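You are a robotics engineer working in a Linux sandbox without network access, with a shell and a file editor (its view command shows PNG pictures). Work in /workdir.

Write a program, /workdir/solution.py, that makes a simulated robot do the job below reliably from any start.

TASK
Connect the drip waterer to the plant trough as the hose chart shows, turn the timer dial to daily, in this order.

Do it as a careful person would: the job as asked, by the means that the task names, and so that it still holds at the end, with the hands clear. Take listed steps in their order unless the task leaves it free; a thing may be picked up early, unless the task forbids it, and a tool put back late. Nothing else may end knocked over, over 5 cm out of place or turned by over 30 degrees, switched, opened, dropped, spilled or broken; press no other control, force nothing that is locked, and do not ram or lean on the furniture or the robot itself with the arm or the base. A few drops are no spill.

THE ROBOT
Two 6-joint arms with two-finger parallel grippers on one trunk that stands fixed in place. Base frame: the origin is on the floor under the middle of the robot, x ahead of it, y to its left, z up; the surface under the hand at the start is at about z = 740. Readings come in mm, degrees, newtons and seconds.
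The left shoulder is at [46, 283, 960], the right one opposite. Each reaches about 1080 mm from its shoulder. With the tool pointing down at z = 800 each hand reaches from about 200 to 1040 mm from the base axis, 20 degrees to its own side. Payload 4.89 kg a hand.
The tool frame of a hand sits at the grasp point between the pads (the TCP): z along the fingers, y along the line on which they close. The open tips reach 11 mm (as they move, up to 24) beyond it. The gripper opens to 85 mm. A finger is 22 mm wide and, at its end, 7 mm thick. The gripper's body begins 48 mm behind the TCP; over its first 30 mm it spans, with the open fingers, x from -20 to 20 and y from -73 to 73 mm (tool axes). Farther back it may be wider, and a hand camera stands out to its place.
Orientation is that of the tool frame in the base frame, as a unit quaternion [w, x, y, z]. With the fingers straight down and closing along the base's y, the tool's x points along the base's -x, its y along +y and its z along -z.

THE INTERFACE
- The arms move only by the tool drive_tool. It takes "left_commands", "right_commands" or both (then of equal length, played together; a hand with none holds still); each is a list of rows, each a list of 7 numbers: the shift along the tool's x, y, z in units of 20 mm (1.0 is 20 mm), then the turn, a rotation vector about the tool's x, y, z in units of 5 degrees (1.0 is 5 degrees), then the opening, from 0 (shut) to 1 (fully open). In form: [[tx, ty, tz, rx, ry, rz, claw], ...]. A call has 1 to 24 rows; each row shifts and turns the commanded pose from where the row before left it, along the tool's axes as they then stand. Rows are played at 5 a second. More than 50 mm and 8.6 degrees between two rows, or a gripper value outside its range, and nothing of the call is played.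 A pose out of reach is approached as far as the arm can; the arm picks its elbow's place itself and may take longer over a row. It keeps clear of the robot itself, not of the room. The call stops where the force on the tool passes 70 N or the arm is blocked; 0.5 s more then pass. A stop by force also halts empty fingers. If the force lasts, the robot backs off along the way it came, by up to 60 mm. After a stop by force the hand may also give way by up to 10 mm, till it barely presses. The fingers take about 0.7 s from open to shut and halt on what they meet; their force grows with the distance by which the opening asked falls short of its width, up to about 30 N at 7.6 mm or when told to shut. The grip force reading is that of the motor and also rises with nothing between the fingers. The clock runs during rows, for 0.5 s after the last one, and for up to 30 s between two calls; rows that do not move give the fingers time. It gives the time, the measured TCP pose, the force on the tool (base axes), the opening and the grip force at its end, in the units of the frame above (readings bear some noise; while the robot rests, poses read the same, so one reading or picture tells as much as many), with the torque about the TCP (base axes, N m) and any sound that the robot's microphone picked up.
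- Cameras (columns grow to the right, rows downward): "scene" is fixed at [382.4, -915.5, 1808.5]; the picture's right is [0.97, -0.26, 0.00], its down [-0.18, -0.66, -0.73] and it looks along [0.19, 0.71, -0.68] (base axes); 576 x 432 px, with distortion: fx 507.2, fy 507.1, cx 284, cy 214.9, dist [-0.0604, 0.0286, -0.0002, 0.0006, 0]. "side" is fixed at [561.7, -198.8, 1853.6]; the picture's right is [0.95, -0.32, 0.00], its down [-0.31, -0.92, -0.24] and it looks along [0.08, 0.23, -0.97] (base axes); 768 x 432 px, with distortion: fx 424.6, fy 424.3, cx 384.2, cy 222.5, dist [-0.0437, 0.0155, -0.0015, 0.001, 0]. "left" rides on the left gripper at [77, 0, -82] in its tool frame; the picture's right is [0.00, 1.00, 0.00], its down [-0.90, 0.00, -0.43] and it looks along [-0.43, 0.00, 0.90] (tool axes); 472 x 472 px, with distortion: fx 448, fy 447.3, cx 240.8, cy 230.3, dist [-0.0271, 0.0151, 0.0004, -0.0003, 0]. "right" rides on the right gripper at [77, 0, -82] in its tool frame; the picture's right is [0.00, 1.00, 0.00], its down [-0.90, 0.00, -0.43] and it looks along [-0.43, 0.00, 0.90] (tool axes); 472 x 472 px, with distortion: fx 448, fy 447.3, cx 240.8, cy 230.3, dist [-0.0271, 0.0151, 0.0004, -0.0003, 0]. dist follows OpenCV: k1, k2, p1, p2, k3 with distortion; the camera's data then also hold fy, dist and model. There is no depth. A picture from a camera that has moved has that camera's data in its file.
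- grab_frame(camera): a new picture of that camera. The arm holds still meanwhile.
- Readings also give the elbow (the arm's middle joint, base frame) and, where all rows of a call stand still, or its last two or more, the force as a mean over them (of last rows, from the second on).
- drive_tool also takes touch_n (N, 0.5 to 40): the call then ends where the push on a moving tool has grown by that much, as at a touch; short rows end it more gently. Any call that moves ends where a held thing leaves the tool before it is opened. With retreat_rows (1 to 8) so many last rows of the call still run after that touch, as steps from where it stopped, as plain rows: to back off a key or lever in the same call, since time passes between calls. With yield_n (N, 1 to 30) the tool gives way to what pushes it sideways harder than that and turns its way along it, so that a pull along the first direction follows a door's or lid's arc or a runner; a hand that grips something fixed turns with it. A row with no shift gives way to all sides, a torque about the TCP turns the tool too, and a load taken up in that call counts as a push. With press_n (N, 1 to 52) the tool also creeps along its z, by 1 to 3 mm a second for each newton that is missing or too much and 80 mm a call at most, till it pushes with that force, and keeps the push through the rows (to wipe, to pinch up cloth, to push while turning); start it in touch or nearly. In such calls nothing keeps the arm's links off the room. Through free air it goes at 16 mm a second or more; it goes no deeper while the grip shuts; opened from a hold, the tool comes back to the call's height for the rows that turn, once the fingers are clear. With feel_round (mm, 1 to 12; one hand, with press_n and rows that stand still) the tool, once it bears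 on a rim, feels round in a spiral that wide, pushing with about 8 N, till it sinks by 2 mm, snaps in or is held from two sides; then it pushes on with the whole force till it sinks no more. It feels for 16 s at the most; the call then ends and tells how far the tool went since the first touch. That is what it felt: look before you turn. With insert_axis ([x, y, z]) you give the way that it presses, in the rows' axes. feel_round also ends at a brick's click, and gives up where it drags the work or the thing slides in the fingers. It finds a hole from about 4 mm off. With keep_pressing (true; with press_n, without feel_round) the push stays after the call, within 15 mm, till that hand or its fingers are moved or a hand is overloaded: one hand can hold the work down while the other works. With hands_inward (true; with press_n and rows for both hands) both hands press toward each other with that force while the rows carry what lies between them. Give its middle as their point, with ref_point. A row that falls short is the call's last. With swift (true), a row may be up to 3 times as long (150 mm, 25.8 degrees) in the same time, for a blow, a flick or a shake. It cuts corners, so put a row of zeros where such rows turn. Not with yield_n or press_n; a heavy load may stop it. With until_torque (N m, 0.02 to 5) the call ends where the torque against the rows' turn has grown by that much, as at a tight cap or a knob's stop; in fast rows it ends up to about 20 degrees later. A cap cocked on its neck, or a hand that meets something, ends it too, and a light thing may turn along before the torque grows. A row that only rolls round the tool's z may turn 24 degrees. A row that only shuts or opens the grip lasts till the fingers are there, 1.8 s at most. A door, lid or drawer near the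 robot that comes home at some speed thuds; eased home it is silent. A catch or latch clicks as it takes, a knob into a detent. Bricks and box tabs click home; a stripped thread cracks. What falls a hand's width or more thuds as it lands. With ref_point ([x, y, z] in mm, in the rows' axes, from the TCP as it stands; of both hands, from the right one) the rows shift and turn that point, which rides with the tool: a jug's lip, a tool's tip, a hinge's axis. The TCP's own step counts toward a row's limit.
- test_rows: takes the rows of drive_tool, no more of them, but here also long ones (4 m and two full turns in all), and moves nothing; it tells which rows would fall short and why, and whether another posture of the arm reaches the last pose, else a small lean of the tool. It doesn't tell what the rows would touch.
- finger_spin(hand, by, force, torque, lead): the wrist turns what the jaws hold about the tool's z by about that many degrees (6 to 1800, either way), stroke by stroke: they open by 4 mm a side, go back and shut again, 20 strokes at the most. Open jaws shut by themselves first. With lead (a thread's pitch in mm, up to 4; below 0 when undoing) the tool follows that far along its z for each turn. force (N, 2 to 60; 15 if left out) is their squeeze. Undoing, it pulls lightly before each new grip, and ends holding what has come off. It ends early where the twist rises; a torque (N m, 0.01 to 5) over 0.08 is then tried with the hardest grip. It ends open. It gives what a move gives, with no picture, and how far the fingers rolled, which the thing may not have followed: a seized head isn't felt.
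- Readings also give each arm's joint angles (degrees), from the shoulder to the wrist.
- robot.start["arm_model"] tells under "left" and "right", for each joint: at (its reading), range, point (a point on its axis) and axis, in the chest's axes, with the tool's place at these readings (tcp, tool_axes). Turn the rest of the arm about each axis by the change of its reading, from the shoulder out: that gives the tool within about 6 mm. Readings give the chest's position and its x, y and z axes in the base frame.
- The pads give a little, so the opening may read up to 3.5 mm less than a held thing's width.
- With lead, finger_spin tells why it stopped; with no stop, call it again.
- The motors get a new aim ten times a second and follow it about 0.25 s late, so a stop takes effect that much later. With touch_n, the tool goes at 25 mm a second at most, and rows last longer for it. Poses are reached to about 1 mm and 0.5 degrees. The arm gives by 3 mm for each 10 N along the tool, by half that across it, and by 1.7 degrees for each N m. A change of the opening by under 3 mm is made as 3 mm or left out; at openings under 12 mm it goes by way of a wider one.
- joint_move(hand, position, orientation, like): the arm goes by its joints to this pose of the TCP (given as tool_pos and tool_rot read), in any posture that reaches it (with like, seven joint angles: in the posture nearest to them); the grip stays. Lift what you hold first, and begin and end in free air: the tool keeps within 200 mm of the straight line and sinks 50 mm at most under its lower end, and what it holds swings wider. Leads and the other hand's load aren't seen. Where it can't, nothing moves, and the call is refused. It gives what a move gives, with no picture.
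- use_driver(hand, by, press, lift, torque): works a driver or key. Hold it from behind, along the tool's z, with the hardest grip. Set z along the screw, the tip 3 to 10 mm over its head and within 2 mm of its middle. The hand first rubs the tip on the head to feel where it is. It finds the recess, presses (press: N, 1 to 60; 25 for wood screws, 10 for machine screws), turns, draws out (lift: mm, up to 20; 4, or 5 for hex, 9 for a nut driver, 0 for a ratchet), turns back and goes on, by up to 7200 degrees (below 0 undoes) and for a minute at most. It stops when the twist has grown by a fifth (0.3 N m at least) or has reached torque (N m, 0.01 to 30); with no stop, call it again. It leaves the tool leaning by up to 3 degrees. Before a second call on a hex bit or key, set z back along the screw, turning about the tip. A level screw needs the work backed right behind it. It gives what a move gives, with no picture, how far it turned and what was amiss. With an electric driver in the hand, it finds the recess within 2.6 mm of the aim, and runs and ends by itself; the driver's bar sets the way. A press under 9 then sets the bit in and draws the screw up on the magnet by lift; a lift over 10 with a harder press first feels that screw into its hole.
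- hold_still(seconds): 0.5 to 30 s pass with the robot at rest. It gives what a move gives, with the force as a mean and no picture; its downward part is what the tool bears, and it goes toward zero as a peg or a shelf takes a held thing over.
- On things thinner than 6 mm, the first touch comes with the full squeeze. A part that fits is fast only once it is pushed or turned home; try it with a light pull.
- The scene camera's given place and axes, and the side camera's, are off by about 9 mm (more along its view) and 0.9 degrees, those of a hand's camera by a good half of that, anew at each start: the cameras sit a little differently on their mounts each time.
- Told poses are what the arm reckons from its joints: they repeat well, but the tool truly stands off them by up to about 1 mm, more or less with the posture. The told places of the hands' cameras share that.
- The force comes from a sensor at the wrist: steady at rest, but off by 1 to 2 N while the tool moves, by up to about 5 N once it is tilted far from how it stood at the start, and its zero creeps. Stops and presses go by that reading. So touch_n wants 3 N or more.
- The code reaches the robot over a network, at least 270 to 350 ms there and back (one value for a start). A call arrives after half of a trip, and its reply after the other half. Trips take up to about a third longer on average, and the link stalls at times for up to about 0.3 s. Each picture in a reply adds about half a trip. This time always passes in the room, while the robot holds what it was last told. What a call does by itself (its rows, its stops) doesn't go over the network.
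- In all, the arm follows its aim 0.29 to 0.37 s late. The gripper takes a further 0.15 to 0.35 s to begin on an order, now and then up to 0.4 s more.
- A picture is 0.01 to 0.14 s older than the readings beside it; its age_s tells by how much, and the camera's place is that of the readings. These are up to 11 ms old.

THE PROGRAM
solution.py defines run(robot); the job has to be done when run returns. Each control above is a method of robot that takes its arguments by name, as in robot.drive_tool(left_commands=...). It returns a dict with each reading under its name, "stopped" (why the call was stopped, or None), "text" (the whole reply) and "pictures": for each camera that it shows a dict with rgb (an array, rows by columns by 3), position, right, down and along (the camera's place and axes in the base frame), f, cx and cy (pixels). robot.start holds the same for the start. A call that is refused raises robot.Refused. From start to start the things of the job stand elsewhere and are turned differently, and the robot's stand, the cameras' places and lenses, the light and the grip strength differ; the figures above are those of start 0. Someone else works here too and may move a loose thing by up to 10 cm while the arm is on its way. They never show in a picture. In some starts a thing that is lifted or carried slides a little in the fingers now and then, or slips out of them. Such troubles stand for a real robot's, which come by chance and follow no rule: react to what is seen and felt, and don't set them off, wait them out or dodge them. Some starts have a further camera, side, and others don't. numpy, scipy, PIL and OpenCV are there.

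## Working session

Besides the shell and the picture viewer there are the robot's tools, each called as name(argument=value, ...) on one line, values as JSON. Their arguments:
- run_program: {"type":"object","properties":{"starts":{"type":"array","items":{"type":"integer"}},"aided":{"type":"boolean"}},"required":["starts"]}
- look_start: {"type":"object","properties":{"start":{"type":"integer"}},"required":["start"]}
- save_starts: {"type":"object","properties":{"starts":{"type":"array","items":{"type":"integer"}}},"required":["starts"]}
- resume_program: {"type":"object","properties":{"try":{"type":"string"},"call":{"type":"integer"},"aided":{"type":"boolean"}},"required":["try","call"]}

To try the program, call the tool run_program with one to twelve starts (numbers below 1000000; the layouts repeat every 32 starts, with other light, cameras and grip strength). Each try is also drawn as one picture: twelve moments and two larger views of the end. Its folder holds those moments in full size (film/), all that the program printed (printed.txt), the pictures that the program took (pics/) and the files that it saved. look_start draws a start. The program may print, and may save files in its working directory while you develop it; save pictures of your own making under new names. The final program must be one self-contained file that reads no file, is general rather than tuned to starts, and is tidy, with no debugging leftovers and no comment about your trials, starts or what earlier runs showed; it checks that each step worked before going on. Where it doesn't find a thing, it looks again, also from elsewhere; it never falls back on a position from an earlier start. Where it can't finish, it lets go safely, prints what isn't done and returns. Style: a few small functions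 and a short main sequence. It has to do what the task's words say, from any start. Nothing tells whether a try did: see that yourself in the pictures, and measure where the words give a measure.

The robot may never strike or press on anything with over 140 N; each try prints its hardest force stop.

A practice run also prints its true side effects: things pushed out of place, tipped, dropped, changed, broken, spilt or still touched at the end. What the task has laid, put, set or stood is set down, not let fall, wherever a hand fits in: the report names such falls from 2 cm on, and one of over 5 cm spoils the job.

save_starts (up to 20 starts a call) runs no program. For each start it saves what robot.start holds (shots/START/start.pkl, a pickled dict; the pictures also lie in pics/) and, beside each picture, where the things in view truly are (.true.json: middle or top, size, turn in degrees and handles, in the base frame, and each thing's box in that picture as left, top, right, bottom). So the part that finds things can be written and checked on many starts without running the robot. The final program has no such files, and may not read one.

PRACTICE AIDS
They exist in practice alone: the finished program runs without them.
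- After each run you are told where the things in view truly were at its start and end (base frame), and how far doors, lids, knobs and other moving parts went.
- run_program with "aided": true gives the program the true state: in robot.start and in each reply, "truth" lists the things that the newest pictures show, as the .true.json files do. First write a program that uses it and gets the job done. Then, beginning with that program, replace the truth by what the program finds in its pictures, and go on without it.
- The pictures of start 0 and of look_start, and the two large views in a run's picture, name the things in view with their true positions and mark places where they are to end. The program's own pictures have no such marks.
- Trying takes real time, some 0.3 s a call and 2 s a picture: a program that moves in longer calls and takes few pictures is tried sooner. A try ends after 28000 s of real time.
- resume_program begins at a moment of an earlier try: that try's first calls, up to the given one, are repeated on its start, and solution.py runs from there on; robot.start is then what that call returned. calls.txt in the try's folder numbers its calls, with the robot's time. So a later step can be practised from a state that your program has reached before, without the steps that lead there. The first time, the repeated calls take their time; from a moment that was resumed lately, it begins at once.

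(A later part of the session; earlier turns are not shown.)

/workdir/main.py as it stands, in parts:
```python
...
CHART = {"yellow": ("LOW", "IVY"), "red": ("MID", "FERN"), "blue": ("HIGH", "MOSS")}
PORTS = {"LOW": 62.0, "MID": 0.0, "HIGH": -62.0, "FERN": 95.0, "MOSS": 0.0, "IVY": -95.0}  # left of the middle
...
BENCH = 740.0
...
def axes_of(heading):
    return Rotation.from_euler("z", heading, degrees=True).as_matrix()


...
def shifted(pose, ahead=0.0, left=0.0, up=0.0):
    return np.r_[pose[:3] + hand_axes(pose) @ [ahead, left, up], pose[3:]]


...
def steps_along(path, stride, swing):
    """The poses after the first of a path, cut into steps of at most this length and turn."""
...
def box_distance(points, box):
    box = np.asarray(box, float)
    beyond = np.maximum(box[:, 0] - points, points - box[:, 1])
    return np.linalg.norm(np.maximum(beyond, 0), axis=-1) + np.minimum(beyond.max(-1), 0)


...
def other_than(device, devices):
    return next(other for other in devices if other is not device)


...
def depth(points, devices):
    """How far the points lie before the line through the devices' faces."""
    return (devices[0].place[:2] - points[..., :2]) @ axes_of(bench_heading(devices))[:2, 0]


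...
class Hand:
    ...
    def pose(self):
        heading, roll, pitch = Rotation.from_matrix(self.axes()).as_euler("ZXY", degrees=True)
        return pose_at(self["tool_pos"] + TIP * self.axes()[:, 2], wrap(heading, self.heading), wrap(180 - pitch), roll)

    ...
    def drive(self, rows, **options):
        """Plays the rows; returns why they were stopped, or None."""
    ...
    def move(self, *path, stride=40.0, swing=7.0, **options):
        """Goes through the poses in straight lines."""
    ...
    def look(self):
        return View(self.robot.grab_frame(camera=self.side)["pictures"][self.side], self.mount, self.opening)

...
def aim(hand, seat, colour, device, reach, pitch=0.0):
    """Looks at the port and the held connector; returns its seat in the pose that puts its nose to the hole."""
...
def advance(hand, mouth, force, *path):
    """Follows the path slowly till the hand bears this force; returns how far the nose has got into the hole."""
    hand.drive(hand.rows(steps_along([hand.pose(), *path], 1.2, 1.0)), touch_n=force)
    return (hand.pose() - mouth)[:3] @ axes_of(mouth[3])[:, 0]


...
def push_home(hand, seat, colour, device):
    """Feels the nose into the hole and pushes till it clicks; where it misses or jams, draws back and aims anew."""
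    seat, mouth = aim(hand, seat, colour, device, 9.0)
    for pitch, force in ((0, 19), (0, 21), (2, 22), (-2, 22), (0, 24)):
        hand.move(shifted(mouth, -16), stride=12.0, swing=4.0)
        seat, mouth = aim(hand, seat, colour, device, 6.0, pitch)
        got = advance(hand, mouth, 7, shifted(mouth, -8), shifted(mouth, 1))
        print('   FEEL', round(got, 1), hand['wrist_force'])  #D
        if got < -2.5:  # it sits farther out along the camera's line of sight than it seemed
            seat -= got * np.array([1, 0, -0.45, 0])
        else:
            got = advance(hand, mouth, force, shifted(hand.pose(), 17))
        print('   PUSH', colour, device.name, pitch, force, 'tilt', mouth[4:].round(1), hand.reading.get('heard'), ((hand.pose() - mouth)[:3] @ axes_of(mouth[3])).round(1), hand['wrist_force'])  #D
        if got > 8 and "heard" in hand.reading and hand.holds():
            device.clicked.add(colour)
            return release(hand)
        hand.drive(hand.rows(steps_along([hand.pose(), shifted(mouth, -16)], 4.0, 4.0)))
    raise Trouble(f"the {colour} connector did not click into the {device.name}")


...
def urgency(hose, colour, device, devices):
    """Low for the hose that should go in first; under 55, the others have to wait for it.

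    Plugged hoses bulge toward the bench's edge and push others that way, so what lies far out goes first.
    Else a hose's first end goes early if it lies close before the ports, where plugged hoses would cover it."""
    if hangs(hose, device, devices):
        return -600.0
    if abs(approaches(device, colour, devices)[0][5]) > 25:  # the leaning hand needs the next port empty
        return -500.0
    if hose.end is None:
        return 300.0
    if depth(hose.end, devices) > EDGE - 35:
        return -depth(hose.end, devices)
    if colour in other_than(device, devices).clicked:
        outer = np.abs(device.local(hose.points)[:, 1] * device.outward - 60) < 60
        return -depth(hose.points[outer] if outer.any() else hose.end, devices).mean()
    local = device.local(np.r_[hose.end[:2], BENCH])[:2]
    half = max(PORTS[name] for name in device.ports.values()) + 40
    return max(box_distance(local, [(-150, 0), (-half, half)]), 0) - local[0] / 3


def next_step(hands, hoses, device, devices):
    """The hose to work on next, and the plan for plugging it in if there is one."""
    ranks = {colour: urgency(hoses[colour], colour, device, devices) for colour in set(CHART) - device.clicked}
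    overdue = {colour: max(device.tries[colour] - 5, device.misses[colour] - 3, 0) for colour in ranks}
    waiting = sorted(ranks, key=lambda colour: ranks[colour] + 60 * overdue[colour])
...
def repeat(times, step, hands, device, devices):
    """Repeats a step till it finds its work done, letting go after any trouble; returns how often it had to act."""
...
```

```bash
cd /workdir && cat > tools/pushes.py <<'EOF'
import glob,re,numpy as np,sys
rows=[]
for f in sorted(glob.glob('runs/03[4-9]*/log.txt')+glob.glob('runs/04[3-9]*/log.txt')):
    seat=None
    for l in open(f):
        m=re.match(r'\s+held \w+ expected \[[^\]]*\] seat \[([^\]]*)\]',l)
        if m: seat=[float(x) for x in m.group(1).split()]
        m=re.match(r'\s+PUSH (\w+) (\w+) (-?\d+) (\d+) tilt \[([^\]]*)\] (\w+) \[([^\]]*)\] \[([^\]]*)\]',l)
        if m:
            v=lambda s:[float(x) for x in s.split()]
            rows.append((f[5:-8],m.group(1),m.group(2),int(m.group(4)),v(m.group(5))[0],m.group(6)=='snap',v(m.group(7)),v(m.group(8)),seat))
print(len(rows))
for lo,hi in((0,13),(13,17),(17,20),(20,40)):
    r=[x for x in rows if lo<=x[4]<hi and x[3]==19]
    ok=[x for x in r if x[5]]
    print(lo,hi,len(r),len(ok),'got',np.percentile([x[6][0] for x in ok],[5,50,95]).round(1),'dz',np.percentile([x[6][2] for x in ok],[5,50,95]).round(1),'Fz',np.percentile([x[7][2] for x in ok],[5,50,95]).round(1),'seat',np.median([x[8] for x in ok],axis=0))
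for x in rows:
    if (not x[5] or x[4]>20) and '043' not in x[0]: print(x[0][4:],x[1][0],x[2][0],x[3],x[4],x[5],x[6],round(np.hypot(*x[7][:2])),x[7][2],x[8])
EOF
python3 tools/pushes.py
```

```text
220
0 13 20 19 got [11.6 12.4 13.2] dz [-0.2  0.1  0.7] Fz [-1.2  1.   5.2] seat [ 3.3 -0.2  3.7  0. ]
13 17 157 155 got [11.3 12.2 13. ] dz [-0.3  0.2  0.7] Fz [-1.2  2.   5.2] seat [ 2.6 -0.1  3.6  0.1]
17 20 6 6 got [12.2 13.2 14. ] dz [-0.4 -0.2  0.2] Fz [-1.5  0.8  2.1] seat [ 2.9  -0.5   4.05 -0.15]
20 40 19 14 got [11.4 12.2 15.4] dz [-0.8 -0.1  0.6] Fz [-0.9  0.4  3.9] seat [ 2.1  -0.5   1.95  0.3 ]
start1031 r t 19 24.7 True [11.8, 0.4, 0.3] 0 -0.4 [2.4, -0.4, 1.7, 0.3]
start1031 y t 19 24.0 True [12.3, -0.3, -0.2] 1 0.1 [2.4, -0.4, 1.6, 0.2]
start1031 b t 19 24.3 True [11.4, -0.2, 0.5] 1 0.6 [0.5, -0.6, 2.3, -0.2]
start1036 y t 19 15.5 False [-3.1, -0.2, -0.9] 2 0.2 [2.2, 0.3, 5.5, -0.4]
start1039 r t 19 24.5 True [11.8, 0.0, -0.0] 19 3.8 [2.0, -1.1, 1.1, 0.6]
start2051 y t 19 24.8 True [12.7, -0.5, -0.2] 16 2.7 [2.1, -1.2, 0.8, 0.4]
start2056 b w 19 26.8 True [14.5, -0.4, -0.3] 8 -0.3 [4.5, 0.9, 1.9, 0.7]
start2077 b w 19 20.7 True [12.2, -0.4, 0.1] 2 -0.6 [2.9, -0.3, 1.0, -0.0]
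start2077 b t 19 7.3 False [1.5, 0.2, 1.0] 1 0.4 [4.5, -0.8, 4.2, 1.5]
start2077 b t 21 6.6 False [11.7, -0.0, -1.7] 15 -0.8 [5.8, -0.9, 3.2, 0.6]
start3075 y t 19 24.4 True [13.2, -0.2, -0.5] 14 3.1 [-0.3, -1.1, 0.9, 0.6]
start3080 b w 19 26.6 True [13.2, -0.0, 0.3] 17 1.7 [2.1, 0.7, 2.9, 1.0]
start3101 b w 19 25.0 True [12.1, -0.3, -0.2] 18 4.1 [2.0, 1.0, 2.0, -0.0]
```

```bash
cd /workdir && cat > /tmp/body.py <<'EOF'
    hand = hands[1]; hand.origin = hand.pose()
    seat = np.array([2., 0, 2.9, 0])
    seat, mouth = aim(hand, seat, 'red', trough, 9.0)
    for dz, pitch in ((0, 0), (-1.8, 0), (-1.8, 4), (0, 6)):
        hand.move(shifted(mouth, -16), stride=12.0, swing=4.0)
        seat, mouth = aim(hand, seat, 'red', trough, 6.0, pitch)
        mouth = shifted(mouth, up=dz)
        A = axes_of(mouth[3])
        got = advance(hand, mouth, 7, shifted(mouth, -8), shifted(mouth, 1))
        print('feel', got.round(1), (hand['wrist_force'] @ A).round(1))
        got = advance(hand, mouth, 19, shifted(hand.pose(), 17))
        print(dz, pitch, ((hand.pose() - mouth)[:3] @ A).round(1), 'F', (hand['wrist_force'] @ A).round(1), 'T', (hand['ft_torque'] @ A).round(2), hand.reading.get('heard'), hand.reading['stopped'][:30] if hand.reading['stopped'] else None)
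        hand.look()
        if 'heard' in hand.reading: break
        hand.drive(hand.rows(steps_along([hand.pose(), shifted(mouth, -16)], 4.0, 4.0)))
EOF
python3 tools/mkresume.py 043_start4123 /tmp/body.py
```

```text
(no output)
```

resume_program(try="043_start4123", call=256)

```text
start 4123: the program ran to its end; ended at 634 s after 26 calls; force stops 0; side effects: drip red hose b is still touched; picture: runs/045_start4123/film.png
truly, at the start (base frame, mm): yellow hose middle [667.0, -139.0, 745.0]; yellow connector middle [468.0, 67.0, 747.0], turned -139.0 degrees; yellow connector middle [882.0, -330.0, 747.0], turned 18.0 degrees; red hose middle [593.0, -100.0, 746.0]; red connector middle [367.0, 79.0, 748.0], turned -130.0 degrees; red connector middle [832.0, -262.0, 748.0], turned 111.0 degrees; blue hose middle [665.0, -72.0, 744.0]; blue connector middle [454.0, 124.0, 747.0], turned 37.0 degrees; blue connector middle [878.0, -268.0, 747.0], turned 35.0 degrees; timer dial middle [603.0, 210.0, 879.0], turned to 0.0 degrees (shut 0.0, open 180.0); drip waterer middle [630.0, 210.0, 805.0], turned -29.0 degrees
truly, at the end (base frame, mm): yellow hose middle [647.0, -47.0, 758.0]; yellow connector middle [544.0, 182.0, 778.0], turned -175.0 degrees; yellow connector middle [854.0, -134.0, 778.0], turned 122.0 degrees; red hose middle [531.0, 20.0, 765.0]; red connector middle [597.0, 152.0, 778.0], turned 149.0 degrees; red connector middle [703.0, -17.0, 777.0], turned 127.0 degrees; blue hose middle [641.0, -79.0, 756.0]; blue connector middle [652.0, 122.0, 778.0], turned -112.0 degrees; blue connector middle [791.0, -64.0, 778.0], turned -4.0 degrees; timer dial middle [603.0, 210.0, 879.0], turned to 0.0 degrees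 (shut 0.0, open 180.0); plant trough middle [840.0, -19.0, 815.0], turned -48.0 degrees; drip waterer middle [631.0, 210.0, 805.0], turned -29.0 degrees; hose chart middle [916.0, 209.0, 873.0], turned -45.0 degrees
truly, parts that move: timer dial turns from 0 (shut) to 180 (open) degrees: 0 at the start, 0 to 0 on the way, 0 at the end
   hole FERN 0.98 0.22 [0.4 0. ]
   held red expected [2.  0.  2.9 0. ] seat [ 5.6 -1.7  2.7 -8.8] 0.67 0.23 0.73
   hole FERN 0.96 0.24 [0. 0.]
   held red expected [5.1 0.  3.5 0. ] seat [ 3.9 -1.7  3.4 -0. ] 0.73 0.28 0.84
feel -0.1 [-0.6  1.4 -0.8]
0 0 [12.2  0.1 -1.4] F [-14.8   2.8   1.9] T [-0.09  0.12  0.  ] None None
   hole FERN 0.96 0.23 [-0.4  0. ]
   held red expected [3.9 0.  3.4 0. ] seat [ 5.2 -1.9  3.4  0.2] 0.69 0.27 0.82
feel 1.0 [-0.5  0.2 -0.5]
-1.8 0 [13.5  0.2  0.4] F [-14.2   2.4   3.4] T [-0.07  0.03  0.  ] None None
   hole FERN 0.98 0.24 [0. 0.]
   held red expected [5.2 0.  3.4 0. ] seat [ 5.6 -2.   3.3 -0.2] 0.66 0.27 0.88
feel 0.7 [ 0.1  0.4 -1.3]
-1.8 4 [13.4 -0.1  0.9] F [-13.4   1.3   0. ] T [-0.08  0.03 -0.02] None None
   hole FERN 0.97 0.17 [0. 0.]
   held red expected [5.3 0.  3.7 4. ] seat [ 4.3 -1.5  3.5  3.7] 0.71 0.29 0.81
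feel 1.1 [ 0.6  0.9 -1.4]
0 6 [12.4  0.5 -0.8] F [ 0.4  1.  -2. ] T [-0.01 -0.   -0.01] None stopped in row 15 (right hand)
```

```bash
cd /workdir && python3 - <<'EOF'
s=open('main.py').read()
a="""            got = advance(hand, mouth, force, shifted(hand.pose(), 17))
"""
b="""            got = advance(hand, mouth, force, shifted(hand.pose(), 17))
        if got > 8 and "heard" not in hand.reading:  # nearly home
            print('   ON', round(got, 1), hand['wrist_force'], hand.reading['stopped'])  #D
            got = advance(hand, mouth, force - 12, shifted(hand.pose(), 5))
"""
assert s.count(a)==1
open('main.py','w').write(s.replace(a,b))
EOF
cat > /tmp/body.py <<'EOF'
    hand = hands[1]; hand.origin = hand.pose()
    push_home(hand, np.array([2., 0, 2.9, 0]), 'red', trough)
EOF
python3 tools/mkresume.py 043_start4123 /tmp/body.py
```

```text
(no output)
```

resume_program(try="043_start4123", call=256)

```text
start 4123: the program ran to its end; ended at 594 s after 9 calls; force stops 0; side effects: none; picture: runs/046_start4123/film.png
truly, at the start (base frame, mm): yellow hose middle [667.0, -139.0, 745.0]; yellow connector middle [468.0, 67.0, 747.0], turned -139.0 degrees; yellow connector middle [882.0, -330.0, 747.0], turned 18.0 degrees; red hose middle [593.0, -100.0, 746.0]; red connector middle [367.0, 79.0, 748.0], turned -130.0 degrees; red connector middle [832.0, -262.0, 748.0], turned 111.0 degrees; blue hose middle [665.0, -72.0, 744.0]; blue connector middle [454.0, 124.0, 747.0], turned 37.0 degrees; blue connector middle [878.0, -268.0, 747.0], turned 35.0 degrees; timer dial middle [603.0, 210.0, 879.0], turned to 0.0 degrees (shut 0.0, open 180.0); drip waterer middle [630.0, 210.0, 805.0], turned -29.0 degrees
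truly, at the end (base frame, mm): yellow hose middle [656.0, -39.0, 761.0]; yellow connector middle [544.0, 182.0, 778.0], turned -173.0 degrees; yellow connector middle [854.0, -134.0, 778.0], turned 123.0 degrees; red hose middle [542.0, 23.0, 766.0]; red connector middle [598.0, 152.0, 778.0], turned 149.0 degrees; red connector middle [725.0, 6.0, 778.0], turned 131.0 degrees; blue hose middle [641.0, -79.0, 756.0]; blue connector middle [652.0, 122.0, 778.0], turned -106.0 degrees; blue connector middle [791.0, -64.0, 778.0], turned -16.0 degrees; timer dial middle [603.0, 210.0, 879.0], turned to -0.0 degrees (shut 0.0, open 180.0); plant trough middle [840.0, -19.0, 815.0], turned -48.0 degrees; drip waterer middle [631.0, 210.0, 805.0], turned -29.0 degrees; hose chart middle [916.0, 209.0, 873.0], turned -45.0 degrees
truly, parts that move: timer dial turns from 0 (shut) to 180 (open) degrees: 0 at the start, 0 to 0 on the way, -0 at the end
   hole FERN 0.98 0.22 [0.4 0.4]
   held red expected [2.  0.  2.9 0. ] seat [ 5.3 -1.7  2.9 -8.8] 0.67 0.23 0.73
   hole FERN 0.96 0.24 [0. 0.]
   held red expected [4.8 0.  3.7 0. ] seat [ 3.5 -1.7  3.5 -0.1] 0.73 0.28 0.85
   FEEL 0.3 [-0.5  0.2 -1.1]
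   PUSH red trough 0 19 tilt [23.7 -0.2] snap [14.4  0.2 -1.6] [-6.9 -4.7  1.6]
   release 8.3 [-3.4 -1.2 -0.2]
```

```bash
cd /workdir && python3 - <<'EOF'
s=open('tools/main_v9.py').read()
def rep(a,b):
    global s
    assert s.count(a)==1,(a,s.count(a))
    s=s.replace(a,b)
rep("shifted(hand.pose(), 17))","shifted(hand.pose(), 21))")
rep('''    Plugged hoses bulge toward the bench's edge and push others that way, so what lies far out goes first.
    Else a hose's first end goes early if it lies close before the ports, where plugged hoses would cover it."""
''','''    Plugged hoses bulge toward the bench's edge and push others that way, so what lies far out goes first.
    So does an end that lies close before the ports, where plugged hoses would cover it."""
''')
rep('''    if colour in other_than(device, devices).clicked:
        outer = np.abs(device.local(hose.points)[:, 1] * device.outward - 60) < 60
        return -depth(hose.points[outer] if outer.any() else hose.end, devices).mean()
    local = device.local(np.r_[hose.end[:2], BENCH])[:2]
    half = max(PORTS[name] for name in device.ports.values()) + 40
    return max(box_distance(local, [(-150, 0), (-half, half)]), 0) - local[0] / 3
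''','''    local = device.local(np.r_[hose.end[:2], BENCH])[:2]
    half = max(PORTS[name] for name in device.ports.values()) + 40
    aside = max(box_distance(local, [(-150, 0), (-half, half)]), 0)
    print('   end', colour, local.round(), round(aside))  #D
    if colour in other_than(device, devices).clicked:
        outer = np.abs(device.local(hose.points)[:, 1] * device.outward - 60) < 60
        return -depth(hose.points[outer] if outer.any() else hose.end, devices).mean() - 60 * (aside == 0)
    return aside - local[0] / 3
''')
open('main.py','w').write(s)
EOF
for r in 043_start4123 043_start4155 043_start4187; do t=$(grep -m1 "SURVEY trough" runs/$r/log.txt | awk '{print $NF}'); echo $r $t $(awk -v t=$t '$2<=t+0.01' runs/$r/calls.txt | tail -1); done
cat > /tmp/body.py <<'EOF'
    waterer.clicked = set(CHART)
    def both(*a): out.append(' '.join(map(str, a)))
    import builtins; out = []; real = builtins.print; builtins.print = both
    try:
        repeat(14, connect, hands, trough, devices)
    except Trouble as t:
        both(t)
    builtins.print = real
    open('log.txt', 'w').write('\n'.join(out))
    for l in out:
        if l.strip().startswith(('SHIFT', 'PLUG', 'PUSH', 'Trying', 'the work')): print(' '.join(l.split())[:100])
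EOF
python3 tools/mkresume.py 043_start4187 /tmp/body.py
```

```text
043_start4123 273.4 126 273.4 s drive_tool
043_start4155 249.9 121 249.9 s drive_tool
043_start4187 258.7 121 258.7 s drive_tool
```

resume_program(try="043_start4187", call=121)

```text
start 4187: the program ran to its end; ended at 480 s after 98 calls; force stops 0; side effects: none; picture: runs/047_start4187/film.png
truly, at the start (base frame, mm): yellow hose middle [667.0, -139.0, 745.0]; yellow connector middle [468.0, 67.0, 747.0], turned -139.0 degrees; yellow connector middle [882.0, -330.0, 747.0], turned 18.0 degrees; red hose middle [593.0, -100.0, 746.0]; red connector middle [367.0, 79.0, 748.0], turned -130.0 degrees; red connector middle [832.0, -262.0, 748.0], turned 111.0 degrees; blue hose middle [665.0, -72.0, 744.0]; blue connector middle [454.0, 124.0, 747.0], turned 37.0 degrees; blue connector middle [878.0, -268.0, 747.0], turned 35.0 degrees; timer dial middle [603.0, 210.0, 879.0], turned to 0.0 degrees (shut 0.0, open 180.0); drip waterer middle [630.0, 210.0, 805.0], turned -29.0 degrees
truly, at the end (base frame, mm): yellow hose middle [629.0, -52.0, 760.0]; yellow connector middle [544.0, 182.0, 778.0], turned -110.0 degrees; yellow connector middle [855.0, -134.0, 778.0], turned 78.0 degrees; red hose middle [596.0, -32.0, 760.0]; red connector middle [598.0, 152.0, 778.0], turned 150.0 degrees; red connector middle [727.0, 6.0, 778.0], turned 131.0 degrees; blue hose middle [655.0, -89.0, 757.0]; blue connector middle [652.0, 122.0, 778.0], turned -138.0 degrees; blue connector middle [791.0, -64.0, 778.0], turned -54.0 degrees; timer dial middle [603.0, 210.0, 879.0], turned to 0.0 degrees (shut 0.0, open 180.0); plant trough middle [840.0, -19.0,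 815.0], turned -48.0 degrees
truly, parts that move: timer dial turns from 0 (shut) to 180 (open) degrees: 0 at the start, 0 to 0 on the way, 0 at the end; kit box lid flap turns from 90 (shut) to 0 (open) degrees: 0 at the start, 0 to 0 on the way, 0 at the end; kit box lid turns from 90 (shut) to 0 (open) degrees: 0 at the start, 0 to 0 on the way, 0 at the end; kit box right lid wing turns from 90 (shut) to 0 (open) degrees: 0 at the start, 0 to 0 on the way, 0 at the end; kit box left lid wing turns from 90 (shut) to 0 (open) degrees: 0 at the start, 0 to 0 on the way, 0 at the end; kit box back wall turns from 90 (shut) to 0 (open) degrees: -0 at the start, -0 to -0 on the way, -0 at the end
SHIFT red right [ 790. -243. 740. -42. 0. 0.] 0 0 high [ 742. -286. 740. -42. 0. 0.] end [ 790. -243
PLUG red right goal [-90. 95. 51.] [15. -0.]
PUSH red trough 0 19 tilt [15.1 0.1] snap [12.1 -0. -0.5] [-0.8 0.3 -0.6]
PLUG yellow right goal [-90. -95. 51.] [15. -0.]
PUSH yellow trough 0 19 tilt [12. -0.2] snap [13. -0.2 -0.2] [-2.3 0. -1.5]
PLUG blue right goal [-90. -0. 51.] [15. -0.]
PUSH blue trough 0 19 tilt [14.8 -0.3] snap [12.7 -0.5 -0.1] [-3.7 -1.9 -0.2]
```

```bash
cd /workdir && cp main.py tools/main_v10.py && grep -v '#D$' main.py > solution.py; python3 tools/lint.py; python3 -c "import solution"; md5sum solution.py; cp solution.py tools/final_v10.py; diff tools/final_v9.py solution.py
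```

```text
long find_connectors 28
unused def run
120 1267
7c9b557ca5c78b92332be96e9ff5a96c  solution.py
975c975
<             got = advance(hand, mouth, force, shifted(hand.pose(), 17))
---
>             got = advance(hand, mouth, force, shifted(hand.pose(), 21))
1159c1159
<     Else a hose's first end goes early if it lies close before the ports, where plugged hoses would cover it."""
---
>     So does an end that lies close before the ports, where plugged hoses would cover it."""
1168,1170d1167
<     if colour in other_than(device, devices).clicked:
<         outer = np.abs(device.local(hose.points)[:, 1] * device.outward - 60) < 60
<         return -depth(hose.points[outer] if outer.any() else hose.end, devices).mean()
1173c1170,1174
<     return max(box_distance(local, [(-150, 0), (-half, half)]), 0) - local[0] / 3
---
>     aside = max(box_distance(local, [(-150, 0), (-half, half)]), 0)
>     if colour in other_than(device, devices).clicked:
>         outer = np.abs(device.local(hose.points)[:, 1] * device.outward - 60) < 60
>         return -depth(hose.points[outer] if outer.any() else hose.end, devices).mean() - 60 * (aside == 0)
>     return aside - local[0] / 3
```

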